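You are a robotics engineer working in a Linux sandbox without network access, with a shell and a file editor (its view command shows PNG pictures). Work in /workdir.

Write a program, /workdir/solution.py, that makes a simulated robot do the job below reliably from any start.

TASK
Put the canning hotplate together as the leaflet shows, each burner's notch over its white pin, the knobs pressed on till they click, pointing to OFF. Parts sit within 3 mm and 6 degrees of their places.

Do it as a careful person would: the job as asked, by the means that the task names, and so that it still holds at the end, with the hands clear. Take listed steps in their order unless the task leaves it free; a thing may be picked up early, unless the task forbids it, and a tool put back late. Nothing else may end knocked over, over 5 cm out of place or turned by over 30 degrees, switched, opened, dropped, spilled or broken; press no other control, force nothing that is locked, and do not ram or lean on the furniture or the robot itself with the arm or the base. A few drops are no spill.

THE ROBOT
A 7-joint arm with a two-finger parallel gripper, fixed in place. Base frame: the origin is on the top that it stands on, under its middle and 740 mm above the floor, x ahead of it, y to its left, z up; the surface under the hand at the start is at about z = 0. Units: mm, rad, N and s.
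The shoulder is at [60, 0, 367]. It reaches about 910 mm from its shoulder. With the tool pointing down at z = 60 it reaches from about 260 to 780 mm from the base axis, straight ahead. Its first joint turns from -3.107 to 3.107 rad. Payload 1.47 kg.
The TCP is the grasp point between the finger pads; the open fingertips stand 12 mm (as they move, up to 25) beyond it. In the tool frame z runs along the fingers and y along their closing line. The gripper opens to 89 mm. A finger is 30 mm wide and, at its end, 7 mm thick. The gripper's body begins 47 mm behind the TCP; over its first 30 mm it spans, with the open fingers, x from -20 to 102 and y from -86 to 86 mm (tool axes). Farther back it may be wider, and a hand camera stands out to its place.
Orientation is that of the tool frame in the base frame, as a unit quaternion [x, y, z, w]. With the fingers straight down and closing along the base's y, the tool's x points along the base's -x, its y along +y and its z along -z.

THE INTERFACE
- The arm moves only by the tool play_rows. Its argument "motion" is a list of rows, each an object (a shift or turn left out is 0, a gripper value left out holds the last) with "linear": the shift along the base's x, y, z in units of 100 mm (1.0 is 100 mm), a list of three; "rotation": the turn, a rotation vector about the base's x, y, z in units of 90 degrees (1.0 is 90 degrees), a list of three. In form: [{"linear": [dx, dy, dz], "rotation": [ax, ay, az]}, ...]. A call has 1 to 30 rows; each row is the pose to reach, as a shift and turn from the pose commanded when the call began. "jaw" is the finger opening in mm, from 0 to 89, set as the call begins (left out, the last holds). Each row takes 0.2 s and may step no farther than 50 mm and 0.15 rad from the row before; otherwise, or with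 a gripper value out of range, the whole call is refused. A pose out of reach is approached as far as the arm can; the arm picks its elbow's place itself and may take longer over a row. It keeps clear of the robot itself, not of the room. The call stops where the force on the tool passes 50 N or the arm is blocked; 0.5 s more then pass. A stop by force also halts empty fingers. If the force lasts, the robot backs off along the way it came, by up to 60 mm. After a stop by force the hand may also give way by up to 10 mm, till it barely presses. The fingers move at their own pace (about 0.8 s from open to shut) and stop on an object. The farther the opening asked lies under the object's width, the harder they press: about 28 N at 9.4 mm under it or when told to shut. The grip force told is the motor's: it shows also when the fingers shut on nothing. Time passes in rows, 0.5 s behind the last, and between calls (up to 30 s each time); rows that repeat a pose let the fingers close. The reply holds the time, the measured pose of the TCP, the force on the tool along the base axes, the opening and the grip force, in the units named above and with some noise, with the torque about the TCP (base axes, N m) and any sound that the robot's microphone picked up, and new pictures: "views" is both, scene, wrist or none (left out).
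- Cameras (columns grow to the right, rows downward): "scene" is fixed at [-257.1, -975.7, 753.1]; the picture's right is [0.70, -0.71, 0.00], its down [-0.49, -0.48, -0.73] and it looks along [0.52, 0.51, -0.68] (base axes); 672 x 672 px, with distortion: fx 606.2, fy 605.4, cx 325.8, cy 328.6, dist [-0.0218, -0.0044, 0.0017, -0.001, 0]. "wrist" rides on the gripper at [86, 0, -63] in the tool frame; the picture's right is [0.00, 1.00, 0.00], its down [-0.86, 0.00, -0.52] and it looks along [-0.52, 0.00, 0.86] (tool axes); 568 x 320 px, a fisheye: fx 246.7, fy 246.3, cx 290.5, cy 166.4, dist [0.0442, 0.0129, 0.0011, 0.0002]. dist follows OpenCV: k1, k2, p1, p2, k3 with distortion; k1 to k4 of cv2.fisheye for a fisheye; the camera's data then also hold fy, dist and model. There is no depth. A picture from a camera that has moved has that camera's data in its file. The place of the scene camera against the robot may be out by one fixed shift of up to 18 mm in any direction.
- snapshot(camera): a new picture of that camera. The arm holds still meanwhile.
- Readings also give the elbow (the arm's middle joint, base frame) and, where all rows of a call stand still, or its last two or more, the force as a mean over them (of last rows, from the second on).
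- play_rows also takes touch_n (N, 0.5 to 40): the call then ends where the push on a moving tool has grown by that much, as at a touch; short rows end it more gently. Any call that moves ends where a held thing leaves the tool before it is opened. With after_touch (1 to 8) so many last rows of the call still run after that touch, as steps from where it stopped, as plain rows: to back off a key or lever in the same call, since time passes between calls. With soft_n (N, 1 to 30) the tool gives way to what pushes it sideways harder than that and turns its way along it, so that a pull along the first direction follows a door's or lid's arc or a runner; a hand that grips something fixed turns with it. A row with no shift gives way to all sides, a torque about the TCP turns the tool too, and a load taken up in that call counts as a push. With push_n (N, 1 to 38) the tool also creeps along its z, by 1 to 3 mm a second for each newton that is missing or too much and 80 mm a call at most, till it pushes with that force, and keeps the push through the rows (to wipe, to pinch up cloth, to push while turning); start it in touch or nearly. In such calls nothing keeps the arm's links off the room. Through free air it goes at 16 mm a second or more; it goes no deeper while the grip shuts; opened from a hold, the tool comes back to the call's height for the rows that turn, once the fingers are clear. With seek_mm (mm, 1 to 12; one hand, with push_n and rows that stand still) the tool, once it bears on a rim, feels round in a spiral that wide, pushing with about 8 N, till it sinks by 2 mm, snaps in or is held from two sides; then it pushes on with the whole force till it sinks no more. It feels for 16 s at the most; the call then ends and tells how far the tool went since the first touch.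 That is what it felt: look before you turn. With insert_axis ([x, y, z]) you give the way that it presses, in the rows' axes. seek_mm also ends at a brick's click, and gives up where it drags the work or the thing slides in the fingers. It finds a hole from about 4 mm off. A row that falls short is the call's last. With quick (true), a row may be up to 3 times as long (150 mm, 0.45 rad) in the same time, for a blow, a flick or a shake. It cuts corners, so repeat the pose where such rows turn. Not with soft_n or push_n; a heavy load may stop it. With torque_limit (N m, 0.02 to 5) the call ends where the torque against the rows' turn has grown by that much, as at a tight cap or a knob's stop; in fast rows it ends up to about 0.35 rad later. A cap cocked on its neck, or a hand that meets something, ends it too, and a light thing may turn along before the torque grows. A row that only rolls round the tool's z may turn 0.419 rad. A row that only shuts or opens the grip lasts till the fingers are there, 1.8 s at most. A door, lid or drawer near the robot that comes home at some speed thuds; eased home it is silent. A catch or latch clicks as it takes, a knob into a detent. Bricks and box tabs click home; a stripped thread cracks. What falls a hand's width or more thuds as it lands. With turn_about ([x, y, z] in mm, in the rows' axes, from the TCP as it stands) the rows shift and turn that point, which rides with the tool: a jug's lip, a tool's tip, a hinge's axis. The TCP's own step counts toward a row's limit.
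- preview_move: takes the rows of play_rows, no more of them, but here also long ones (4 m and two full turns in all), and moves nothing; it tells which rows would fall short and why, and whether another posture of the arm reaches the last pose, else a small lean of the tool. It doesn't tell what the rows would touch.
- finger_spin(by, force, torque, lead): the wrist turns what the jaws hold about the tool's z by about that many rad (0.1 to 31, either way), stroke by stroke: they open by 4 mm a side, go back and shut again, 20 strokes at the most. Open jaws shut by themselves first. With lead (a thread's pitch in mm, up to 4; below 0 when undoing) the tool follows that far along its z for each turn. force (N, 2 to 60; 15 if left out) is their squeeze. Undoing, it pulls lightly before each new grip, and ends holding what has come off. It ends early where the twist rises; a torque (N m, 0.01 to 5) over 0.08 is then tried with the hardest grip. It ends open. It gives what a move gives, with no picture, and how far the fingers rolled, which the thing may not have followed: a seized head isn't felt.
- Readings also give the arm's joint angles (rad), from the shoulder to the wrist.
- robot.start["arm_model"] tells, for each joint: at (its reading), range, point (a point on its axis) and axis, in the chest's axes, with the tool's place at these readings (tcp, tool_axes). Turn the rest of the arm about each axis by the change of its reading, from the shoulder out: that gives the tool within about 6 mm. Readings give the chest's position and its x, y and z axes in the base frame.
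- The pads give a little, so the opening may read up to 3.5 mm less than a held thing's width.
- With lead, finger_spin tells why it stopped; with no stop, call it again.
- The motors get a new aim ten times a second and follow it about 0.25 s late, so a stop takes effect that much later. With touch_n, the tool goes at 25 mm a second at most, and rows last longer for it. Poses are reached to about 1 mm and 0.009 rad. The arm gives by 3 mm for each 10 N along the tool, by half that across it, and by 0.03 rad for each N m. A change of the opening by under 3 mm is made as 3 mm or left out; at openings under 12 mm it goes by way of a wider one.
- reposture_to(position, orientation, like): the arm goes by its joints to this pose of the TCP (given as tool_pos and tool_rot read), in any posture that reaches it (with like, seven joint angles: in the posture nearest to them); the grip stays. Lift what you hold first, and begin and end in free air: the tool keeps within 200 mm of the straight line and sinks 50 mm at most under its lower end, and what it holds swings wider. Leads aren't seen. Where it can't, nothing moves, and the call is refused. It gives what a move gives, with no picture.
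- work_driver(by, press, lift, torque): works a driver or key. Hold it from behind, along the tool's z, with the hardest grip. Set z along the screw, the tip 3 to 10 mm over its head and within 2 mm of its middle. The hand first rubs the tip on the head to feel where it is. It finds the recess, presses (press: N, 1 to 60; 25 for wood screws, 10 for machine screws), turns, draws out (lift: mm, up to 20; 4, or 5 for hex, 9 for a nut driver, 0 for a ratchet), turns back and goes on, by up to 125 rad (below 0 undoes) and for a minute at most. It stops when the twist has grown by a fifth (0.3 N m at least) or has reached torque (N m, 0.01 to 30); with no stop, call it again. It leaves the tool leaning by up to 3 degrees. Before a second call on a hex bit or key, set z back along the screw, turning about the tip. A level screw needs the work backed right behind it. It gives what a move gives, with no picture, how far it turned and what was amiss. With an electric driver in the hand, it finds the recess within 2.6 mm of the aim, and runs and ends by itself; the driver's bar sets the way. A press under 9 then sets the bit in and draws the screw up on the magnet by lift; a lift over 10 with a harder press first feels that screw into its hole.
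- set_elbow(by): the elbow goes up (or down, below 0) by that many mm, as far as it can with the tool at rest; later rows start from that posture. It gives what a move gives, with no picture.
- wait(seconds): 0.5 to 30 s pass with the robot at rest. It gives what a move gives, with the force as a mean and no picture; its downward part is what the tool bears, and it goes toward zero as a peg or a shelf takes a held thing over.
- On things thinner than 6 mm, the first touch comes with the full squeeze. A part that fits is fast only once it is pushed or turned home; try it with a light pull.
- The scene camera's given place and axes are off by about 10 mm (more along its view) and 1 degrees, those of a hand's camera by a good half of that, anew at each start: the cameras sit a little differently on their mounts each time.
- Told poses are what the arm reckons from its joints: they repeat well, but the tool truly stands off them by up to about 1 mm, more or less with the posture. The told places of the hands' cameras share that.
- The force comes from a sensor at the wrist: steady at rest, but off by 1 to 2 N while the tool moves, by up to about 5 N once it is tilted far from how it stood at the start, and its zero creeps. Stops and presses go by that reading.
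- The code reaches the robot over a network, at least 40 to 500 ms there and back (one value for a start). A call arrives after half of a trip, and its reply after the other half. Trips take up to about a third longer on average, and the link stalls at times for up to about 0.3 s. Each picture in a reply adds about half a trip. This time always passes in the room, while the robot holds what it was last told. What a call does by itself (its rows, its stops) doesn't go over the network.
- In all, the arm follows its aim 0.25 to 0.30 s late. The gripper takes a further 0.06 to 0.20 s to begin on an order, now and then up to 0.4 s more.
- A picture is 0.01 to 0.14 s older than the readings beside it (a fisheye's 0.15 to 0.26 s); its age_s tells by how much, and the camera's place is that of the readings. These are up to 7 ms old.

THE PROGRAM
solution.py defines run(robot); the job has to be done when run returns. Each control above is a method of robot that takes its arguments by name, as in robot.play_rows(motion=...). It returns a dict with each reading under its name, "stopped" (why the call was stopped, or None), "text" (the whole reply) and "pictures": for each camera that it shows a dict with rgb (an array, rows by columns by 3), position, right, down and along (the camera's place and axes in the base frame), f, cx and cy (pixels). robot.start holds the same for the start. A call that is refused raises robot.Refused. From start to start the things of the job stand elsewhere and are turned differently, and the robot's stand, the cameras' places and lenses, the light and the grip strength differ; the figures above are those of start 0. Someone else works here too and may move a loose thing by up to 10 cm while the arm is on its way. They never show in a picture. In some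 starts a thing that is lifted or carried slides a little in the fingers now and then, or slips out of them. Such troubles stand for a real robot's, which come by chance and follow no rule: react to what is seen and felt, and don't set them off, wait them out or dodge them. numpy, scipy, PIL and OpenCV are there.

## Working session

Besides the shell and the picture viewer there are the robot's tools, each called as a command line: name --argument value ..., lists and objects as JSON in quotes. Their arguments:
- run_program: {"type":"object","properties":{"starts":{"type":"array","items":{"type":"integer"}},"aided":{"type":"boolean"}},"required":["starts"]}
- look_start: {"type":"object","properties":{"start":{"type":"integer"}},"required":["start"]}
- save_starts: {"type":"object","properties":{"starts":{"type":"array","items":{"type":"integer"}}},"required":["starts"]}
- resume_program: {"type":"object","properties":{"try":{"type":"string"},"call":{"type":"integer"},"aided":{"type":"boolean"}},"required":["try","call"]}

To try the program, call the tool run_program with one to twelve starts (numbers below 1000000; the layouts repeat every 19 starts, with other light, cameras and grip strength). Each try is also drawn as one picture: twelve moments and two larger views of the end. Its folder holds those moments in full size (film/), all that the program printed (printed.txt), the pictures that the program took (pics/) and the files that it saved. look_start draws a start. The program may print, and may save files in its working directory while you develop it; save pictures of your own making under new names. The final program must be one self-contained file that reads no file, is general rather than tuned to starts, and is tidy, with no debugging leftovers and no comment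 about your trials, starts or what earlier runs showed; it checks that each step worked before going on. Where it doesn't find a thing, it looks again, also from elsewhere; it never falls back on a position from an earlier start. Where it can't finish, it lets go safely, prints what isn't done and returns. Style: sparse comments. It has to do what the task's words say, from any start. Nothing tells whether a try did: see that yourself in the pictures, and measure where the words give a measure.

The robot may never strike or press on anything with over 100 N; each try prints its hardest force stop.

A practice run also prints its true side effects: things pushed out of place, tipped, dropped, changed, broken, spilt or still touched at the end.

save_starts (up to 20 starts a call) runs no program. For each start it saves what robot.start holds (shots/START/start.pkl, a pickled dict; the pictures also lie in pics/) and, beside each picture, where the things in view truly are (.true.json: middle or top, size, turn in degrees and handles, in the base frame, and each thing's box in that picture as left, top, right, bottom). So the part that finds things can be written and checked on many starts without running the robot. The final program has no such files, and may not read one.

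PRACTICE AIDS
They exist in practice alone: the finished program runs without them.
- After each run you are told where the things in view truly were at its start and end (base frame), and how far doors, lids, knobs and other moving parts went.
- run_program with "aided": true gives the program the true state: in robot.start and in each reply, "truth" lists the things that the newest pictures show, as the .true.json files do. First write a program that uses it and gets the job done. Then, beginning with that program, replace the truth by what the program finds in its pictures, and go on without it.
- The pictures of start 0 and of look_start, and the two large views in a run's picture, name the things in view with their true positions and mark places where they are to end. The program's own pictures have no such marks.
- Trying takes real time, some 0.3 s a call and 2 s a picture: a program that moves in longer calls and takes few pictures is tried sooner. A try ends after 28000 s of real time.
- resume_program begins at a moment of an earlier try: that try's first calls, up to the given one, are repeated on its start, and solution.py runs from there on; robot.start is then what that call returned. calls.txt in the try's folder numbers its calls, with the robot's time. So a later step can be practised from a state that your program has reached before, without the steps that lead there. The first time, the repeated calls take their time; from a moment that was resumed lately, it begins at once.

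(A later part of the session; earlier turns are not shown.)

```bash
cd /workdir; cat src/00_head.py src/10_geom.py src/20_view.py src/25_room.py
```

```text
"""Assembles the canning hotplate: drip rings, burner heads, caps, pan supports, knobs."""
from collections import namedtuple
from contextlib import suppress
from functools import cache, cached_property
from itertools import pairwise, product

import cv2
import numpy as np
from scipy.ndimage import median_filter, uniform_filter1d
from scipy.spatial import ConvexHull
from scipy.spatial.transform import Rotation

UP = np.array([0., 0., 1.])
DEG = np.pi / 180


# ---------------------------------------------------------------- poses

def rot(vector):
    return Rotation.from_rotvec(vector).as_matrix()


def rotvec(T):
    return Rotation.from_matrix(T[..., :3, :3]).as_rotvec()


def pose(position=(0, 0, 0), turn=(0, 0, 0)):
    T = np.eye(4)
    T[:3, :3], T[:3, 3] = rot(turn), position
    return T


def upright(x, y, z, yaw=0.):
    return pose((x, y, z), (0, 0, yaw))


def spun(yaw):
    return upright(0, 0, 0, yaw)


def inv(T):
    return np.linalg.inv(T)


def apply(T, points):
    return np.asarray(points, float) @ T[:3, :3].T + T[:3, 3]


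def raised(T, height):
    return pose(UP * height) @ T


def nudged(T, step):
    return T @ pose(step[:3], step[3:6])


def offset(T, other):
    D = inv(T) @ other
    return np.r_[D[:3, 3], rotvec(D)]


def norm(v):
    return np.linalg.norm(v, axis=-1)


def unit(v):
    return v / (norm(v)[..., None] + 1e-12)


def distance(A, B):
    return norm(A[:3, 3] - B[:3, 3])


def angle(A, B):
    return norm(offset(A, B)[3:])


def wrap(a, period=2 * np.pi):
    return (a + period / 2) % period - period / 2


def heading(T):
    return np.arctan2(T[1, 0] - T[0, 1], T[0, 0] + T[1, 1])


def tilt(T):
    return np.arccos(np.clip(T[2, 2], -1, 1))


def around(angles, radius=1., z=0.):
    return np.stack(np.broadcast_arrays(radius * np.cos(angles), radius * np.sin(angles), z), -1)


def circle(radius, z, count):
    return around(np.arange(count) * 2 * np.pi / count, radius, z)


def fingertip(width):
    """How far the fingertips stand beyond the TCP: the fingers swing on an arc."""
    return np.sqrt(55 ** 2 - ((width - 18) / 2) ** 2) - 30


def tool_pose(reply):
    return pose(reply["tool_pos"], Rotation.from_quat(reply["tool_rot"]).as_rotvec())


# ---------------------------------------------------------------- pictures

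class Solid:
    """A convex body: its faces, and points along its edges with the two faces that meet there."""

    def __init__(self, corners, spacing=3.):
        self.corners = corners = np.asarray(corners, float)
        hull = ConvexHull(corners)
        self.planes = np.unique(hull.equations.round(4), axis=0)
        normals, samples = hull.equations[:, :3], []
        for i, k in product(range(len(normals)), range(3)):
            j = hull.neighbors[i, k]
            if j > i and normals[i] @ normals[j] < 0.9999:
                a, b = corners[np.delete(hull.simplices[i], k)]
                count = max(1, round(norm(b - a) / spacing))
                samples += [(a + (b - a) * (n + .5) / count, b - a, normals[i], normals[j]) for n in range(count)]
        self.points, self.tangents, self.left, self.right = np.array(samples).transpose(1, 0, 2)

    def outline(self, eye):
        sight = eye - self.points
        keep = ((self.left * sight).sum(1) > 0) != ((self.right * sight).sum(1) > 0)
        outward = unit(np.cross(self.tangents[keep], sight[keep]))
        sign = np.sign((outward * (self.left + self.right)[keep]).sum(1))
        return self.points[keep], outward * sign[:, None]

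    def entry(self, eye, points, margin=0.):
        """Where the sight lines enter the body: 1 is at the point, infinity is never."""
        rate = (points - eye) @ self.planes[:, :3].T
        t = (margin - self.planes[:, :3] @ eye - self.planes[:, 3]) / np.where(rate == 0, 1e-9, rate)
        enter, leave = np.where(rate < 0, t, 0).max(1), np.where(rate >= 0, t, np.inf).min(1)
        return np.where(enter < leave, enter, np.inf)


def block(xs, ys, zs, spacing=3.):
    return Solid(list(product(xs, ys, zs)), spacing)


def lathe(profile, at=(0, 0, 0), sides=48):
    return Solid(np.vstack([circle(r / np.cos(np.pi / sides), z, sides) for r, z in profile]) + at)


def finger_boxes(width):
    """Extents along x, y and z, in the tool frame, of the parts of both fingers."""
    tip = fingertip(width)
    parts = ((15, 0, 7, -18, 0), (15, 0, 12, -42, -18), (17, 4, 26, -62, -38), (17, 4, 40, -75, -55))
    return [((-x, x), (side * (width / 2 + inner), side * (width / 2 + outer)), (tip + back, tip + front))
            for x, inner, outer, back, front in parts for side in (-1, 1)]


class View:
    """A wrist picture, with the camera's told place corrected by the error of its mount."""

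    def __init__(self, reply, mount):
        picture = reply["pictures"]["wrist"]
        self.image = picture["rgb"].astype(np.float32)
        axes = np.array([picture["right"], picture["down"], picture["along"]]).T
        self.told = pose(picture["position"], rotvec(axes))
        self.camera = self.told @ mount
        self.focal = np.array([picture["f"], picture["fy"]])
        self.centre = np.array([picture["cx"], picture["cy"]])
        self.bend = np.r_[1, picture["dist"]][::-1]
        self.tool = tool_pose(reply)
        self.fingers = [block(*box, spacing=99) for box in finger_boxes(reply["width"])]

    @property
    def eye(self):
        return self.camera[:3, 3]

    def project(self, points, camera=None):
        q = apply(inv(self.camera if camera is None else camera), points)
        theta = np.arctan2(norm(q[..., :2]), q[..., 2])
        return unit(q[..., :2]) * (theta * np.polyval(self.bend, theta ** 2))[..., None] * self.focal + self.centre

    def colours(self, pixels):
        grid = pixels.astype(np.float32)
        return np.maximum(cv2.remap(self.image, grid, None, cv2.INTER_CUBIC, borderMode=cv2.BORDER_REPLICATE), 0)

    def framed(self, pixels, border=4):
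        size = np.array(self.image.shape[1::-1])
        inside = ((pixels > border) & (pixels < size - 1 - border)).all(-1)
        return inside & (norm((pixels - self.centre) / self.focal) < 1.08)

    def shows(self, points, others=()):
        """Which points lie in the picture, clear of the fingers and not behind the other things."""
        seen = self.framed(self.project(points))
        for solids, T, depth in [(self.fingers, self.tool, 9.)] + list(others):
            eye, local = apply(inv(T), self.eye), apply(inv(T), points)
            for solid in solids:
                seen &= solid.entry(eye, local, 1.) > depth
        return seen

    def flat(self, height, middle, half, step):
        """The picture laid out on a level plane: the points, their colours and which of them are seen."""
        grid = np.arange(-half, half + step / 2, step)
        points = np.stack(np.meshgrid(middle[0] + grid, middle[1] + grid, [height], indexing="ij"), -1)[:, :, 0]
        pixels = self.project(points)
        free = np.ones(self.image.shape[:2], np.float32)
        for solid in self.fingers:
            corners = self.project(apply(self.tool, np.vstack([solid.corners, solid.points])))
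            cv2.fillConvexPoly(free, cv2.convexHull(corners.astype(np.int32)), 0)
        free = cv2.remap(cv2.erode(free, np.ones((5, 5))), pixels.astype(np.float32), None, cv2.INTER_NEAREST)
        return points, self.colours(pixels), self.framed(pixels, 2) & (free > 0)


def darkness(rgb):
    return -np.log(rgb.mean(-1) + 25)


def redness(rgb):
    return np.log((rgb[..., 0] + 15) / (rgb[..., 1] + 15))


def yellowness(rgb):
    return 2 * (rgb[..., 1] - rgb[..., 2]) / (rgb[..., 1] + rgb[..., 2] + 30)


def find_edges(view, shape, T, reach, others=()):
    """For the shape's edge points in sight: the nearest fitting edge in the picture, across each."""
    points, outward, toned = shape.edges(apply(inv(T), view.eye))
    seen = view.shows(apply(T, points), others)
    points, outward, toned = points[seen], outward[seen], toned[seen]
    if not len(points):
        return points, np.zeros((0, 2)), np.zeros(0), np.zeros(0)
    pixels = view.project(apply(T, points))
    normals = unit(view.project(apply(T, points + outward)) - pixels)
    steps = np.arange(-reach - 2, reach + 2.1, .5)
    colours = view.colours(pixels[:, None] + normals[:, None] * steps[:, None])
    light = colours ** 2.2  # the lens blurs in linear light
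    slope = norm(light[:, 4:] - light[:, :-4])
    before, middle, after = slope[:, 1:-3], slope[:, 2:-2], slope[:, 3:-1]
    contrast = norm(colours[:, 7:-1] - colours[:, 1:-7])
    strength = contrast / (contrast + 50) * ((middle >= before) & (middle > after) & (contrast > 15))
    if shape.tone:
        tone = shape.tone(colours)
        strength *= np.where(toned[:, None], np.clip((tone[:, :-8] - tone[:, 8:]) / .5, 0, 1), 1)
    best = np.arange(len(points)), np.argmax(strength * np.exp(-.5 * (steps[4:-4] / reach) ** 2), 1)
    fine = (before - after)[best] / np.minimum((before - 2 * middle + after)[best], -1e-6) / 4
    gap = steps[4:-4][best[1]] + np.clip(fine, -.5, .5)
    return points, normals, (pixels * normals).sum(1) + gap, np.minimum(strength[best] / .5, 1)


def misfit(view, T, found, camera=None):
    points, normals, levels, _ = found
    return (view.project(apply(T, points), camera) * normals).sum(1) - levels


def descend(residuals, weights, sigma, x, scale):
    """Reweighted Gauss-Newton steps on edge residuals (px), with a prior of sigma round x = 0."""
    for _ in range(3):
        r = residuals(x)
        J = np.array([residuals(x + h) - r for h in np.eye(len(x)) * 1e-4]).T / 1e-4
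        w = weights / (1 + (r / scale) ** 2) ** 2
        x = x - np.linalg.solve(J.T * w @ J + np.diag(sigma ** -2), J.T @ (w * r) + x / sigma ** 2)
    return x


def fit(shape, T, views, slack, reaches=(8, 5, 3, 2, 2), others=(), anchor=None):
    """Moves the shape onto its edges in the views. Returns its pose and the share of its edges that match.

    slack tells by how much (mm and degrees) it may be off from T, along and about the anchor's axes."""
    anchor = T if anchor is None else anchor
    rest, sigma = inv(anchor) @ T, np.r_[slack[:3], np.multiply(slack[3:], DEG), .3]
    x, match = np.zeros(7), 0.
    for reach in reaches:
        found = [find_edges(view, shape, T, reach, others) for view in views]
        strength = np.concatenate([f[3] for f in found])
        if len(strength) < 6:
            return anchor @ rest, 0.

        def residuals(x):  # x[6] is the blur that makes a thing look larger or smaller
            return np.concatenate([misfit(view, nudged(anchor, x) @ rest, f) for view, f in zip(views, found)]) + x[6]

        weights = np.concatenate([f[3] * min(3, 150 / max(len(f[3]), 1)) for f in found])
        x = descend(residuals, weights, sigma, x, .6 * reach)
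        T = nudged(anchor, x) @ rest
        match = np.mean((np.abs(residuals(x)) < 1.2) & (strength > .3))
    return T, match


def polar_grid(reach, step):
    grid = np.arange(-int(reach / step), int(reach / step) + 1) * step
    return grid[:, None] + 1j * grid


def mean_over(values, inner, outer, step, harmonic=0):
    """At each point, the mean of the values over a ring round it."""
    grid = polar_grid(outer, step)
    kernel = (np.abs(grid) >= inner) & (np.abs(grid) <= outer)
    kernel = kernel / kernel.sum() * np.exp(-1j * harmonic * np.angle(grid))
    total = cv2.filter2D(values.real.astype(np.float32), -1, kernel.real)
    return total - cv2.filter2D(values.imag.astype(np.float32), -1, kernel.imag) if harmonic else total


def roundness(colours, radius, step):
    """At each point, how well the edges round it follow a circle of that radius."""
    gradient = cv2.Sobel(colours, -1, 0, 1) + 1j * cv2.Sobel(colours, -1, 1, 0)
    squares = (gradient ** 2).sum(-1)
    return mean_over(squares / (np.abs(squares) + 50 ** 2), radius - 2, radius + 2, step, 2)


def peaks(score, threshold, apart, most):
    score = score.astype(np.float32)
    top = (score > threshold) & (score == cv2.dilate(score, np.ones((2 * apart + 1,) * 2)))
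    return sorted(map(tuple, np.argwhere(top)), key=lambda at: -score[at])[:most]


# ---------------------------------------------------------------- room to move

def box(T, xs, ys, zs):
    low, high = np.sort([xs, ys, zs]).T
    return inv(T @ pose((low + high) / 2)), (high - low) / 2, None


def post(T, radius, zs, bore=None):
    bore = -radius if bore is None else bore
    half = np.array([radius - bore, radius, zs[1] - zs[0]]) / 2
    return inv(T @ pose(UP * np.mean(zs))), half, (radius + bore) / 2


def floor(height):
    return box(np.eye(4), (-2000, 2000), (-2000, 2000), (-400, height))


def gaps_to(obstacle, points):
    T, half, radius = obstacle
    gaps = np.abs(apply(T, points))
    if radius is not None:
        gaps[..., 0], gaps[..., 1] = np.abs(norm(gaps[..., :2]) - radius), 0
    gaps -= half
    return norm(np.maximum(gaps, 0)) + np.minimum(gaps.max(-1), 0)


def clearance(frames, points, obstacles, enough=40.):
    """For each frame, the least distance from the obstacles of the points that ride with it."""
    frames = np.asarray(frames)
    least = np.full(len(frames), enough)
    for group in (points[norm(points) < 75], points[norm(points) >= 75]):
        if len(group):
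            middle = group.mean(0)
            middles, size = frames[:, :3, :3] @ middle + frames[:, :3, 3], norm(group - middle).max()
            world = group @ frames[:, :3, :3].transpose(0, 2, 1) + frames[:, None, :3, 3]
            for obstacle in obstacles:
                near = gaps_to(obstacle, middles) < size + least
                least[near] = np.minimum(least[near], gaps_to(obstacle, world[near]).min(1))
    return least


def skin(extents, spacing):
    """Points on the faces of a box."""
    axes = [np.linspace(a, b, int(abs(b - a) / spacing) + 2) for a, b in extents]
    points = np.array(list(product(*axes)))
    return points[(np.abs(points[:, :, None] - np.array(extents)) < 1e-6).any((1, 2))]


@cache
def hand_points(*widths):
    """The fingers at these openings, and with some room to spare the camera, the gripper and the wrist."""
    body = [((20, 108), (-36, 36), (-104, -41)), ((-42, 42), (-58, 58), (-150, -66)),
            ((-52, 52), (-52, 52), (-290, -150))]
    fingers = [skin(extents, 6 if i < 4 else 12) for width in widths for i, extents in enumerate(finger_boxes(width))]
    return np.vstack(fingers + [skin(extents, 26) for extents in body])


def hand(yaw, lean=0.):
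    """Fingers down and the camera on the side of yaw, leaning so that the fingers point to that side."""
    return spun(yaw) @ pose(turn=(0, -lean, 0)) @ pose(turn=(np.pi, 0, 0))


STAND = [box(np.eye(4), (-150, 136), (-130, 200), (55, 100)), post(upright(60, 0, 0), 70, (100, 450))]
```

```bash
cd /workdir; cat src/30_parts.py
```

```text
# ---------------------------------------------------------------- the things

STEP = 1.5  # mm to a cell of a picture laid out flat
FALLEN = 18 * DEG  # a part that leans more than this is first set upright
Grip = namedtuple("Grip", "entry held cost")  # the tool in the part's frame, before and after the fingers shut


class Shape:
    """A thing with its origin under its middle: convex solids, a tone that sets it off, and marks on it."""
    tone, solids = None, ()

    def marks(self, eye):
        return []

    def edges(self, eye):
        groups = []
        for solid in self.solids if self.tone else ():
            points, outward = solid.outline(eye)
            free = np.ones(len(points), bool)
            for other, step in product(self.solids, (.2, 1.5)):
                if other is not solid:
                    free &= np.isinf(other.entry(eye, points + outward * step))
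            groups.append((points[free], outward[free], np.ones(free.sum(), bool)))
        for points, tangents in self.marks(eye):
            groups.append((points, unit(np.cross(tangents, eye - points)), np.zeros(len(points), bool)))
        return [np.concatenate(column) for column in zip(*groups)]


class Hotplate(Shape):
    """Origin on its top, midway between the burners; x points to its back. It is known by its grommets."""
    tone = staticmethod(darkness)
    HEIGHT, PITCH = 58, 64.5
    seats = np.array([[0, 86., 0], [0, -86., 0]])
    stems = seats + (-111, 0, 0)

    def __init__(self):
        corners = [(x, y, 0) for x, y in product((-self.PITCH, self.PITCH), repeat=2)]
        self.grommets = np.vstack([seat + corners for seat in self.seats])
        self.solids = [lathe([(9.4, 0), (8.4, 5)], at, 24) for at in self.grommets]
        self.bosses = [lathe([(28.5, 0), (28.5, 12)], at, 16) for at in self.seats]

    def bulk(self, T):
        """Its body and what stands on it, the table under it and the leaflet behind it."""
        things = [box(T, (-145, 85), (-180, 180), (-self.HEIGHT, 0)),
                  box(T, (-2000, 2000), (-2000, 2000), (-400, -self.HEIGHT)),
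                  box(T @ pose((122, 0, -self.HEIGHT), (0, 20 * DEG, 0)), (0, 60), (-242, 242), (0, 285))]
        for places, radius, height in ((self.seats, 28.5, 12), (self.stems, 3, 14), (self.grommets, 9, 5)):
            things += [post(T @ pose(at), radius, (0, height)) for at in places]
        return things


class Stub(Shape):
    """The end of the stub under a cap or head: in sight when the part lies upside down."""

    def __init__(self, radius):
        self.rim = circle(radius, 0, 32)

    def marks(self, eye):
        return [(self.rim, np.cross(UP, self.rim))]


class Part(Shape):
    """width: between the pads. drop: how far over its place it is clear of it. symmetry: equal ways round.
    sag: how much lower it may come to hang in the fingers.
    rests: how it may lie after a fall, as its turn about its axis, its tip, and the number of directions to try.
    rim_at: the height of its rim. stub: the radius of the stub under it."""
    name, radius, height, width, drop, symmetry, sag, rim_at, stub = "", 0, 0, 0, 0, 1, 8, 0, 0
    rests = []
    tilt_slack, yaw_slack, least_score = 2, .01, .6

    def marks(self, eye):
        return Stub(self.stub).marks(eye) if eye[2] < -norm(eye[:2]) / 2 else []

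    def bulk(self, T):
        return [post(T, self.radius, (0, self.height))]

    def in_the_way(self):
        """What of it the fingers must not touch."""
        return []

    def grip(self, at, yaw, lean, depth, cost=0., slant=(0, 0, 0)):
        """The pads shut on the point, with their tips that far beyond it. Coming at a slant, they tip the part."""
        held = hand(yaw, lean * DEG) @ pose(UP * (depth - fingertip(self.width)))
        return Grip(pose(at, np.multiply(slant, DEG)) @ held, pose(at) @ held, cost + (lean / 25) ** 2)

    @cached_property
    def grips(self):
        grips = self.possible_grips()
        room = clearance([g.held for g in grips], hand_points(self.width), self.in_the_way() + [floor(0)])
        return [g for g, spare in zip(grips, room) if spare > 1.4]

    @cached_property
    def points(self):
        return np.vstack([solid.points[::3] for solid in self.solids])

    def guesses(self, view, level, middle, half, loosely=False):
        """Poses at which it may stand on that level, the likeliest first."""
        points, colours, seen = view.flat(level + self.sighted_at, middle, half + 1.5 * self.radius, STEP)
        score, yaw = self.likeness(colours, seen)
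        yaw, least = np.broadcast_to(yaw, seen.shape), self.least_score / (3 if loosely else 1)
        return [upright(*points[at][:2], level, yaw[at]) for at in peaks(score * seen, least, 12, 3)]

    def likeness(self, colours, seen):
        tone, r = self.tone(colours), self.radius
        contrast = mean_over(tone, 0, r - 2, STEP) - mean_over(tone, r + 4, r + 10, STEP)
        hue = mean_over(self.coloured(colours), .5 * r, r - 2, STEP)
        return np.clip(contrast / .4, 0, 1) * hue * (.3 + roundness(colours, r, STEP)), 0.

    def colour_share(self, T, view):
        points = apply(T, self.face)
        return np.mean(self.coloured(view.colours(view.project(points[None]))) & view.shows(points))

    def settle(self, T, views, slack=None, **options):
        """Its pose near T, and how well the views bear it out."""
        slack = (8, 8, 2, self.tilt_slack, self.tilt_slack, 8) if slack is None else slack
        return fit(self, T, views, (*slack[:5], min(slack[5], self.yaw_slack)), **options)

    def agreement(self, T, view, others=()):
        return fit(self, T, [view], (.1,) * 6, (2,), others)[1]

    def first_fit(self, guess, view, others):
        return self.settle(guess, [view], others=others)

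    def middle(self, T):
        return apply(T, UP * self.height / 2)

    def foot(self, T):
        return np.r_[self.middle(T)[:2], apply(T, self.points)[:, 2].min()]

    def resting(self, T, foot):
        return pose(foot - self.foot(T)) @ T

    def fallen_fit(self, guess, views, others):
        """Tries the ways in which it may have come to lie, upright among them."""
        def fitted(T, reaches):
            loose = len(views) > 1
            return fit(self, T, views, (8, 8, 2 + 4 * loose, 8, 8, 20), reaches, others, pose(self.middle(T)))

        def merit(found):
            T, match = found
            if self.stub and T[2, 2] < -.6:
                return match + 1.2 * (fit(Stub(self.stub), T, views, (.1,) * 6, (2,), others)[1] - .68)
            return match

        foot = self.foot(guess)
        starts = [self.first_fit(self.resting(np.eye(4), foot), views[-1], others)[0], guess]
        starts += [self.resting(spun(2 * np.pi * k / count) @ pose(turn=(0, tip * DEG, 0)) @ spun(turn * DEG), foot)
                   for turn, tip, count in self.rests for k in range(count)]
        rough = sorted((fitted(T, (12, 6, 3)) for T in starts), key=merit)
        fits = [fitted(T, (5, 3, 2, 2)) for T, _ in rough[-4:]]
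        if len(views) > 1: say('      fits', [(round(tilt(T) / DEG), round(float(m), 2), round(float(merit((T, m))), 2)) for T, m in fits])  # DEV
        T, match = max(fits, key=merit)
        if tilt(T) < FALLEN:
            return self.settle(self.first_fit(T, views[-1], others)[0], views, others=others)
        return T, match

    def rim_grips(self, T):
        """For a fallen part: poses of the tool across its rim that keep off the ground, and their costs.

        A leaning finger takes the rim near its lower corner."""
        rim, axis, width = apply(T, UP * self.rim_at), T[:3, 2], 2 * self.radius
        ways = list(product((0, np.pi), (-28, -20, -10, 0, 15, 30, 45, 60), (0, 6, 10.5), (1, 3, 5, 8)))
        level = [hand(np.arctan2(axis[1], axis[0]) + side, lean * DEG)
                 @ pose((np.sign(lean) * aside, 0, depth - fingertip(width))) for side, lean, aside, depth in ways]
        tools = np.vstack([pose(rim, axis * turn * DEG) @ level for turn in range(-90, 90, 10)])
        costs = np.tile([(aside / 10) ** 2 + (8 - depth) ** 2 / 25 for *_, aside, depth in ways], 18)
        free = clearance(tools, hand_points(width, width + 14), [floor(self.foot(T)[2])]) > 1.3
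        return tools[free], costs[free]


class Ring(Part):
    name, radius, height, width, drop, symmetry = "drip ring", 58, 16, 5, 21, 24
    tilt_slack, least_score = 1, .52

    def __init__(self):
        self.solids = [lathe([(31, 0), (58, 5.5), (58, 16)])]
        self.sighted_at, self.face = 16, circle(44, 4, 24)

    def marks(self, eye):
        hole = circle(30.9, 1, 72)
        hole = hole[norm((hole + (eye - hole) * 15 / (eye[2] - 1))[:, :2]) < 54]
        return [(points, np.cross(UP, points)) for points in (circle(56.4, 16, 60), circle(57.9, 16, 60), hole)]

    def coloured(self, rgb):
        return np.abs(redness(rgb)) < .33

    def likeness(self, colours, seen):
        return roundness(colours, 56.5, STEP), 0.

    def bulk(self, T):
        return [post(T, 58, (0, 5)), post(T, 58, (0, 16), 55)]

    def possible_grips(self):
        return [self.grip((56, 0, 12), yaw * DEG, lean, 4 - abs(lean) / 4, abs(lean) / 10 + slant / 8, (0, slant, 0))
                for yaw, lean, slant in product((-90, 90), (-8, 0, 8), (0, 6, 13, 20))]


class Head(Part):
    """Its notch lies along x, midway between two of the flame slots, which are 15 degrees apart."""
    tone = staticmethod(yellowness)
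    height, drop, rim_at, stub = 22, 10, 16, 9.8
    rests = [(0, 38, 8), (0, 90, 8), (0, 180, 1)]

    def __init__(self, size, radius):
        self.name, self.radius, self.width = size + " burner head", radius, 2 * radius
        self.solids = [lathe([(radius, 10), (radius, 22)]), lathe([(self.stub, 0), (self.stub, 10)], sides=24)]
        self.sighted_at, self.face = 17, circle(.75 * radius, 22, 25)

    def coloured(self, rgb):
        return (yellowness(rgb) > .3) & (redness(rgb) < .6)

    def bulk(self, T):
        """Slimmer than it is: the fingers that bring its cap end right beside it."""
        return [post(T, self.radius - 4, (0, self.height - 2))]

    def possible_grips(self):
        return [self.grip(UP * self.rim_at, yaw * DEG, lean, depth, (2.5 - depth) / 4 + .4 * abs(np.sin(yaw * DEG)))
                for yaw, lean, depth in product(range(0, 360, 15), (-24, -12, 0, 12, 24), (2.5, .5, -1.5))
                if abs(wrap(yaw, 180)) <= 60]

    def notch(self, T, views):
        """The turn from T to the notch, set right by the slots, and how clearly the notch shows."""
        angles = np.arange(360) * DEG
        band = apply(T, around(angles, self.radius - np.arange(1.3, 4, .5)[:, None], self.height))
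        gaps, slots, weight = np.zeros(360), 0., np.full(360, .3)
        for view in views:
            seen = view.shows(band[2]) / (norm(view.eye - T[:3, 3]) / 150) ** 2
            tones = np.log(view.colours(view.project(band)).mean(0) + 30)
            change = tones - median_filter(tones, (45, 1), mode="wrap")
            gaps += seen * median_filter(norm(change), int(5 / self.radius / DEG), mode="wrap")
            slots += (seen * np.clip(change[:, 0], -.3, .3)) @ np.exp(24j * angles)
            weight += seen
        gaps = uniform_filter1d(gaps / weight, int(5 / self.radius / DEG), mode="wrap")
        best = angles[np.argmax(gaps)]
        rival = gaps[np.abs(wrap(angles - best)) > 25 * DEG].max()
        return wrap(best + wrap(np.angle(slots) / 24 - best, 15 * DEG)), gaps.max() / (rival + .02)

    def settle(self, T, views, slack=None, **options):
        T, match = super().settle(T, views, slack, **options)
        turn, clarity = self.notch(T, views)
        if slack is not None and (clarity < 1.5 or abs(turn) < 7 * DEG):
            turn = wrap(turn, 15 * DEG) * min(1, slack[5] / 3)
        return T @ spun(turn), match


class Cap(Part):
    tone = staticmethod(darkness)
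    height, drop, symmetry, rim_at = 16, 6, 24, 9.7
    rests = [(0, 90, 8), (0, 180, 1)]

    def __init__(self, size, radius):
        self.name, self.radius, self.width, self.stub = size + " burner cap", radius, 2 * radius, .44 * radius
        self.solids = [lathe([(radius, 6), (radius, 13.6), (radius * .6, 15.3), (1, 16)]),
                       lathe([(self.stub, 0), (self.stub, 6)], sides=24)]
        self.sighted_at, self.face = 10, circle(.7 * radius, 15, 24)

    def marks(self, eye):
        if eye[2] < 0:
            return super().marks(eye)
        crease = circle(self.radius, 13.6, 32)
        crease = crease[crease[:, :2] @ eye[:2] > self.radius * (self.radius + .4 * eye[2])]
        return [(crease, np.cross(UP, crease))]

    def coloured(self, rgb):
        return (np.ptp(rgb, axis=-1) < 20 + .2 * rgb.mean(-1)) & (rgb.mean(-1) < 150)

    def possible_grips(self):
        return [self.grip(UP * self.rim_at, 0, lean, 3.2 - abs(lean) / 7) for lean in (-24, -12, 0, 12, 24)]


class Support(Part):
    tone = staticmethod(darkness)
    name, radius, height, width, drop, symmetry, sag = "pan support", 96, 48, 5.8, 5, 4, 50
    tilt_slack, yaw_slack, least_score = 5, 8, .4
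    coloured = Cap.coloured

    def __init__(self):
        p = Hotplate.PITCH
        quarter = [block((p - 3.45, p + 3.45), (-p - 3.45, p + 3.45), (31, 38.9)),
                   lathe([(2.5, 0), (4, 1.3), (4, 31)], (p, p, 0), 16), block((34.2, 68), (-2.75, 2.75), (36.8, 48))]
        self.solids = [Solid(apply(spun(k * np.pi / 2), s.corners), 4) for s in quarter for k in range(4)]
        self.sighted_at = 35
        self.face = np.array([apply(spun(k * np.pi / 2), (p, y, 35)) for k in range(4) for y in range(-60, 61, 12)])

    def likeness(self, colours, seen):
        thin = cv2.morphologyEx(darkness(colours), cv2.MORPH_TOPHAT, np.ones((13, 13)))
        thin = (np.minimum(thin, .6) / .6 * seen).astype(np.float32)
        yaws, scores = np.arange(0, 90, 2) * DEG, []
        for yaw in yaws:
            grid = polar_grid(105, STEP) * np.exp(-1j * yaw)
            beside = np.abs(np.maximum(np.abs(grid.real), np.abs(grid.imag)) - Hotplate.PITCH)
            bars, gaps = beside < 2.5, (beside > 10) & (beside < 13)
            scores.append(cv2.filter2D(thin, -1, bars / bars.sum() - gaps / gaps.sum()))
        return np.max(scores, 0), yaws[np.argmax(scores, 0)]

    def bulk(self, T):
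        return [box(T, *zip(s.corners.min(0), s.corners.max(0))) for s in self.solids]

    def in_the_way(self):
        return self.bulk(np.eye(4))[:8]

    def possible_grips(self):
        return [self.grip((r, 0, 42.5), yaw, lean, depth, (r - 44) / 10 + (7 - depth) / 6)
                for r, yaw, lean, depth in product((40, 44, 48), (0, np.pi), range(-40, 41, 10), (7, 3, 0))]


class Knob(Part):
    """Its white stripe lies along x."""
    tone = staticmethod(redness)
    name, radius, height, width, drop, rim_at = "knob", 17, 26, 11.8, 12, 3
    tilt_slack, yaw_slack, least_score = 10, 20, .4
    rests = [(90, 118, 10), (0, 93, 10)]

    def __init__(self):
        fin = [(sx * x, sy * y, z) for sx, sy in product((-1, 1), repeat=2)
               for x, y, z in ((15.8, 5.7, 4), (15.8, 5.7, 24.7), (14.5, 4.4, 26.2))]
        self.solids = [lathe([(17, 0), (17, 4.5), (14, 8.2)]), Solid(fin, 2)]
        self.sighted_at, self.face = 10, circle(11, 8, 24)
        self.stripe = np.arange(4, 14.1, 1.5)[:, None] * (1, 0, 0) + UP * 26.2

    def coloured(self, rgb):
        return redness(rgb) > .55

    def marks(self, eye):
        return [(self.stripe + (0, y, 0), self.stripe * (1, 0, 0)) for y in (-1.5, 1.5) if eye[2] > 60]

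    def in_the_way(self):
        return [post(np.eye(4), 17, (0, 5)), post(np.eye(4), 14.5, (0, 8.2))]

    def possible_grips(self):
        return [self.grip((0, 0, 19), yaw, lean, depth, (8.5 - depth) / 3.5 + .4 * abs(slant), (slant, 0, 0))
                for yaw, lean, depth, slant in product((0, np.pi), range(-32, 33, 8), (8.5, 6.5, 4.5, 2.5, .5),
                                                       (-10, -5, 0, 5, 10))]

    def whiteness(self, T, view):
        ends = apply(T, [self.stripe, self.stripe * (-1, 1, 1)])
        return np.diff(redness(view.colours(view.project(ends))).mean(1))[0]

    def first_fit(self, guess, view, others):
        """Tries the fin all ways round; the stripe tells which end is which."""
        fits = [self.settle(guess @ spun(k * np.pi / 4), [view], reaches=(6, 4, 2), others=others) for k in range(8)]
        return self.settle(max(fits, key=lambda f: f[1] + self.whiteness(f[0], view))[0], [view], others=others)
```

```bash
cd /workdir; cat src/40_arm.py src/50_find.py; cat dev/log.py; cat dev/topple.py; cat dev/s.sh
```

```text
# ---------------------------------------------------------------- the arm

FOLDED = 3.1  # the elbow's joint is not bent farther than this


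class Trouble(Exception):
    """A step did not work."""


class PlateMoved(Trouble):
    """The hotplate has to be found anew."""


class Chain:
    """The arm's kinematics, for many poses at once."""

    def __init__(self, start):
        model = start["arm_model"]
        chest = pose(start["chest position"], rotvec(np.array(start["chest axes"]).T))
        self.at, self.limits = np.array(model["at"]), np.array(model["range"])
        self.points, self.axes = apply(chest, model["point"]), unit(model["axis"] @ chest[:3, :3].T)
        self.tool = chest @ pose(model["tcp"], rotvec(np.array(model["tool_axes"]).T))
        self.base = self.points[0] * (1, 1, 0)

    def azimuth(self, points):
        return np.arctan2(points[..., 1] - self.base[1], points[..., 0] - self.base[0])

    def outward(self, T):
        return around(self.azimuth(T[:3, 3]))

    def forward(self, joints):
        T, points, axes = np.tile(np.eye(4), (len(joints), 1, 1)), [], []
        for point, axis, change in zip(self.points, self.axes, (joints - self.at).T):
            points.append(T[:, :3, :3] @ point + T[:, :3, 3])
            axes.append(T[:, :3, :3] @ axis)
            link = np.tile(np.eye(4), (len(joints), 1, 1))
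            link[:, :3, :3] = rot(change[:, None] * axis)
            link[:, :3, 3] = point - link[:, :3, :3] @ point
            T = T @ link
        return T @ self.tool, np.stack(points, 1), np.stack(axes, 1)

    def solve(self, tools):
        """Joint angles with the elbow up, and by how many mm they miss."""
        tools = np.asarray(tools)
        azimuth = self.azimuth(tools[:, :3, 3] - 247 * tools[:, :3, 2])
        like = np.tile([0, .2, 0, 2.2, 0, .8, 0], (len(tools), 1))
        like[:, 0], like[:, 6] = azimuth, wrap(azimuth - np.arctan2(tools[:, 1, 0], tools[:, 0, 0]))
        joints = like.copy()
        for step in range(24):
            now, points, axes = self.forward(joints)
            error = np.c_[(tools - now)[:, :3, 3] / 300, rotvec(tools @ inv(now))][..., None]
            Jt = np.concatenate([np.cross(axes, now[:, None, :3, 3] - points) / 300, axes], 2)
            J = Jt.transpose(0, 2, 1)
            back = Jt @ inv(J @ Jt + 3e-4 * np.eye(6))
            pull = (like - joints)[..., None] * np.array([0, 0, .3, 0, .15, 0, 0])[:, None] * (step < 18)
            change = (back @ (error - J @ pull) + pull)[..., 0]
            change /= np.maximum(1, np.abs(change).max(1, keepdims=True) / .4)
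            joints = np.clip(joints + change, *self.limits.T)
        return joints, 300 * norm(error[..., 0])

    def strain(self, tools):
        """0 for an easy pose, about 1 near the end of a joint's travel, infinite out of reach."""
        joints, miss = self.solve(tools)
        spare = np.c_[(2.92 - np.abs(joints[:, 6])) / .6, (joints[:, 3] - .6) / .5, (FOLDED - joints[:, 3]) / .15,
                      (1.3 - np.abs(joints[:, 2])) / 1., (1.9 - np.abs(joints[:, 4])) / 1.4,
                      np.abs(joints[:, 5]) / .4 + .2]
        return np.where((miss < 1) & (spare.min(1) > 0), np.maximum(1 - spare, 0) ** 2 @ (1, 1, 3, 1, 1, 1), np.inf)

    def roll(self, T):
        """The hand's turn about the vertical, from the direction of the arm."""
        return wrap(heading(T @ pose(turn=(np.pi, 0, 0))) - self.azimuth(T[:3, 3]))

    def bowed(self, ends, bow):
        """Poses between two postures, as many as a swing round the base needs, and that much farther out."""
        count = max(int(abs(ends[1, 0] - ends[0, 0]) / (60 * DEG)), bool(bow))
        shares = np.linspace(0, 1, count + 2)[1:-1]
        tools = self.forward(ends[0] + shares[:, None] * (ends[1] - ends[0]))[0] if count else []
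        return [pose(self.outward(T) * bow * np.sin(np.pi * share)) @ T for T, share in zip(tools, shares)]

    def path(self, postures):
        """The tool's poses as the joints go straight from each posture to the next."""
        steps = [np.linspace(a, b, int(norm((b - a) * (45, 40, 25, 30, 20, 20, 10))) + 2) for a, b in pairwise(postures)]
        return self.forward(np.vstack(steps))[0]


def line(A, B, step):
    """Poses along the straight line from A to B, at most step mm apart."""
    count = int(max(distance(A, B) / step, angle(A, B) / .1)) + 1
    return [nudged(A, offset(A, B) * share) for share in np.arange(1, count + 1) / count]


class Arm:
    """Short moves are rows. Long ones go by the joints, since rows let the elbow wander off."""

    def __init__(self, robot):
        self.robot, self.reply, self.chain, self.clicks = robot, robot.start, Chain(robot.start), 0

    @property
    def tool(self):
        return tool_pose(self.reply)

    @property
    def width(self):
        return self.reply["width"]

    def call(self, control, **arguments):
        """Returns why the call stopped early, if it did."""
        try:
            self.reply = control(**arguments)
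        except self.robot.Refused as refusal:
            say('REFUSED', refusal)  # DEV
            return f"refused: {refusal}"
        self.clicks += any(row.startswith("heard") and "snap" in row for row in self.reply["text"].splitlines())
        if 'heard' in self.reply['text']: say('heard', extra(self.reply))  # DEV
        return self.reply["stopped"]

    def hold(self, rows=1, **options):
        return self.call(self.robot.play_rows, motion=[{}] * rows, **options)

    def play(self, poses, **options):
        for first in range(0, len(poses), 30):
            here = self.tool
            rows = [{"linear": ((T - here)[:3, 3] / 100).tolist(),
                     "rotation": (rotvec(T @ inv(here)) / (np.pi / 2)).tolist()} for T in poses[first:first + 30]]
            if stopped := self.call(self.robot.play_rows, motion=rows, **options):
                return stopped
        return self.short_of(poses[-1])

    def short_of(self, goal):
        return "out of reach" if distance(self.tool, goal) > 6 or angle(self.tool, goal) > .06 else None

    def glide(self, goal, step, **options):
        return self.play(line(self.tool, goal, step) + [goal], **options)

    def swing(self, goal, posture):
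        t0, q0 = self.reply['t'], np.array(self.reply['joint angles'])  # DEV
        stopped = self.call(self.robot.reposture_to, position=goal[:3, 3].tolist(), like=posture.tolist(),
                            orientation=Rotation.from_matrix(goal[:3, :3]).as_quat().tolist())
        if stopped or abs(posture - self.reply['joint angles']).max() > .2 or self.reply['t'] - t0 - np.abs(posture - q0).max() / .9 > 4: say('SWING', stopped, self.reply['t'] - t0, q0, posture, self.reply['joint angles'])  # DEV
        if stopped and stopped.startswith("refused"):
            return self.play(self.chain.path([np.array(self.reply["joint angles"]), posture])[1:])
        return stopped or self.short_of(goal)

    def route(self, goal, points, obstacles, margin=16.):
        """Poses and postures up, across and down to the goal: the shortest way that keeps the points clear."""
        chain, here, now = self.chain, self.tool, np.array(self.reply["joint angles"])
        ends, room = np.array([here, goal]), clearance([here, goal], points, obstacles)
        folded = chain.solve(ends)[0][:, 3] > 2.85
        ways = product((0, 25, 50, 80, 120, 170, 230), (0, -60, 60, -130, 130), (0, 35, 80) if folded.any() else (0,))
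        ways = sorted(ways, key=lambda way: 2 * way[0] + .7 * abs(way[1]) + way[2])
        best, least = None, margin / 2
        for way in [None] * int(norm((goal - here)[:2, 3]) < 180) + ways:
            stations = [goal]
            if way:
                rise, bow, out = way
                first, last = [pose(chain.outward(T) * out * near + UP * (ends[:, 2, 3].max() + rise - T[2, 3])) @ T
                               for T, near in zip(ends, folded)]
                stations = [first] * int(distance(here, first) > 3) + chain.bowed(chain.solve([first, last])[0], bow)
                stations += [last] * int(distance(last, goal) > 3) + [goal]
            postures, miss = chain.solve(stations)
            if miss.max() > 1.5 or postures[:, 3].max() > FOLDED + .02:
                continue
            probes = chain.path([now, *postures])
            needed = np.minimum((room - 3 + .15 * norm(probes[:, None, :3, 3] - ends[:, :3, 3])).min(1), margin)
            lack = (needed - clearance(probes, points, obstacles, margin)).max()
            if lack < least:
                best, least = list(zip(stations, postures)), lack
                if lack <= 0:
                    break
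        return best

    def go(self, goal, points, obstacles):
        for _ in range(3):
            route = self.route(goal, points, obstacles)
            if route:
                return next(filter(None, (self.swing(*station) for station in route)), None)
            say('NO ROUTE')  # DEV
            if stopped := self.glide(raised(self.tool, 50), 25):
                return stopped
        return "there is no free way"


# ---------------------------------------------------------------- finding things in pictures

def ground_ahead(view, height):
    along = view.camera[:3, 2]
    return view.eye + along * (height - view.eye[2]) / along[2]


def find_hotplate(view, shape):
    """Matches the grommets' pattern, whose size tells how far off it is. The top goes on past them at the front."""
    step = 1.5
    points, colours, seen = view.flat(shape.HEIGHT + 2, ground_ahead(view, shape.HEIGHT), 420, step)
    dark = darkness(colours)
    score = mean_over(dark, 5, 9, step) - np.maximum(mean_over(dark, 12, 17, step), mean_over(dark, 0, 3, step) - .3)
    spots = np.array([points[at] for at in peaks(score * seen, .35, 6, 30)]).reshape(-1, 3) @ (1, 1j, 0)
    pattern = shape.grommets @ (1, 1j, 0)
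    best, least = None, 2.6 * 6
    for (a, b), (p, q) in product(product(spots, repeat=2), ((pattern[1], pattern[6]), (pattern[0], pattern[6]),
                                                             (pattern[1], pattern[7]), (pattern[0], pattern[7]))):
        turn = (b - a) / (q - p)
        if .75 < abs(turn) < 1.3:
            origin = a - turn * p
            gaps = np.abs((origin + turn * pattern)[:, None] - spots).min(1)
            cost = np.where(gaps < 6, gaps / 4, 6).sum()
            if cost < least:
                sight = (origin.real, origin.imag, shape.HEIGHT + 2) - view.eye
                best, least = upright(*view.eye + sight / abs(turn) - 2 * UP, np.angle(turn)), cost
    if best is None:
        return None
    apron = np.stack(np.meshgrid(np.arange(-138, -95, 6), np.arange(-168, 169, 12), [0]), -1)[:, :, 0]
    top = view.colours(view.project(apply(best, [[(0, 0, 0)]])))[0, 0]

    def unlike_top(T):
        points = apply(T, apron.reshape(-1, 3))
        return np.where(view.shows(points), norm(view.colours(view.project(points[None])) - top), 70).mean()

    return min((best, best @ spun(np.pi)), key=unlike_top)


def calibrate(shape, T, views):
    """The hotplate's pose and the error of the camera's mount, from views of its grommets."""
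    sigma = np.array([20, 20, 5, .3 * DEG, .3 * DEG, 5 * DEG, 6, 6, 12, DEG, DEG, DEG])
    x, seen_at = np.zeros(12), []
    for view in views:
        near = find_hotplate(view, shape)
        if near is not None:
            near = min((near, near @ spun(np.pi)), key=lambda guess: angle(guess, T))
            near, match = fit(shape, near, [view], (8, 8, 8, 2, 2, 2), (5, 4, 3, 2))
            seen_at += [(view, near)] * int(match > .6)
    if len(seen_at) < 4:
        return T, np.eye(4), 0.
    for scale in (30, 5, 1.5, 1, 1):
        found = [find_edges(view, shape, near, 2) for view, near in seen_at]

        def residuals(x):
            return np.concatenate([misfit(view, nudged(T, x), f, nudged(view.told, x[6:]))
                                   for (view, _), f in zip(seen_at, found)])

        x = descend(residuals, np.concatenate([f[3] for f in found]), sigma, x, scale)
    return nudged(T, x), pose(x[6:9], x[9:]), np.mean(np.abs(residuals(x)) < 1.2)


# ---- dev logging
import pickle as _pk, time as _tm, traceback as _tb
class Tap:
    def __init__(s, r): s._r = r; s.log = [s._lite('start', {}, r.start)]; s.start = r.start; s.Refused = r.Refused
    def _lite(s, name, kw, r):
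        d = {k: v for k, v in r.items() if k != 'pictures'}
        d['pictures'] = {c: {k: (cv2.imencode('.png', v)[1] if k == 'rgb' else v) for k, v in p.items()} for c, p in (r.get('pictures') or {}).items() if c == 'wrist'}
        d['call'] = name; d['kw'] = kw; return d
    def __getattr__(s, name):
        def f(**kw):
            
            if len(s.log) > 1300: raise Watchdog()
            r = getattr(s._r, name)(**kw); s.log.append(s._lite(name, kw, r)); return r
        return f
TAP = None
def say(*a):
    print(f"[{len(TAP.log) - 1} t{TAP.log[-1].get('t', 0):.0f}]", *a, file=LOG, flush=True)
def extra(r):
    std = ('t','tool_pos','tool_rot','ft_force','wrist_torque','width','grasp_force','joint angles','elbow','chest position','chest axes',"joints allow a turn about the tool's z of",'truth')
    return [l[:200] for l in r['text'].split('\n') if l.split(':')[0] not in std]
def truth_of(b, item, T):
    c = [t for t in b.arm.reply.get('truth', []) if item.shape.name in t['name']]
    if not c: return ''
    m = apply(T, UP * item.shape.height / 2); t = min(c, key=lambda t: norm(t['centre'] - m))
    y = wrap(heading(T) / DEG - t['yaw'] - (-90 if 'head' in t['name'] else 90), 360 / item.shape.symmetry)
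    return f"ERR {m - t['centre']} tilt {t['tilt']}" + (f" yaw {y:.1f}" if item.shape.symmetry < 9 else '')
class Watchdog(BaseException): pass
def _bark(*a): raise Watchdog()
_run = run
def run(robot):
    global TAP, LOG
    LOG = open('say.txt', 'w')
    np.set_printoptions(precision=1, suppress=True, linewidth=200)
    TAP = Tap(robot); t = _tm.time(); c = _tm.process_time()
    import signal
    try: signal.signal(signal.SIGVTALRM, _bark); signal.setitimer(signal.ITIMER_VIRTUAL, 1800)
    except Exception as e: print('no watchdog', e)
    try: _run(TAP)
    except (Exception, Watchdog): print(_tb.format_exc())
    finally:
        _pk.dump(TAP.log, open('log.pkl', 'wb')); print('calls', len(TAP.log), 'real', round(_tm.time() - t), 'cpu', round(_tm.process_time() - c), 'sim', TAP.log[-1].get('t'))

_install = Fitter.install
_done = set()
def install(F, step):
    if step.shape.rests and id(step) not in _done:
        _done.add(id(step)); arm = F.arm; seat = F.plate @ step.place
        rng = np.random.default_rng(len(TAP.log))
        item = min([i for i in F.items if i.shape is step.shape and not i.step], key=lambda i: np.inf if i.last_seen is None else norm(i.last_seen - seat[:3, 3]))
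        F.examine(item); T0 = item.T; F.take(item, seat)
        pts = np.vstack([hand_points(round(F.width), round(min(89, F.width + 20))), apply(inv(F.held), item.shape.points)])
        lo, hi = (70, 100) if isinstance(item.shape, Knob) else (103, 118)
        for n in range(1500):
            a = rng.uniform(0, 6.3); ang = rng.uniform(lo, hi) * DEG
            T = pose(T0[:3, 3] + UP * rng.uniform(35, 45 + n / 12) + arm.chain.outward(T0) * rng.uniform(0, 10 + n / 30), around(a) * ang) @ spun(heading(T0) + rng.uniform(-3, 3)) @ pose(-UP * 10)
            G = T @ F.held
            if clearance([G, G @ pose(-UP * 40)], pts, F.obstacles() + [floor(8)]).min() > 6 and arm.chain.strain([G])[0] < 1.5 and arm.route(G, pts, F.obstacles()): break
        else: G = raised(arm.tool, 60)
        say('TOPPLE', item.shape.name, n, round(ang / DEG), G[:3, 3], arm.go(G, pts, F.obstacles()))
        F.load = None; arm.hold(4, jaw=float(min(89, F.width + 20))); arm.glide(raised(arm.tool, 50), 20)
        item.last_seen = T[:3, 3] * (1, 1, 0) + UP * 30
        return
    _install(F, step)
Fitter.install = install
#!/bin/bash
# compact view of say.txt
grep -vE 'sight|   plate' /workdir/runs/$1/say.txt | sed -E "s/stopped in row ([0-9]+): the force on the tool changed by as much/touch\1/; s/; the commanded pose is now the measured one//; s/it sank and bears again, or is held from two sides/sank/; s/the tool went since the first touch/went/; s/  +/ /g; s/\[ /[/g; s/ \]/]/g" | cut -c1-${2:-230}
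```

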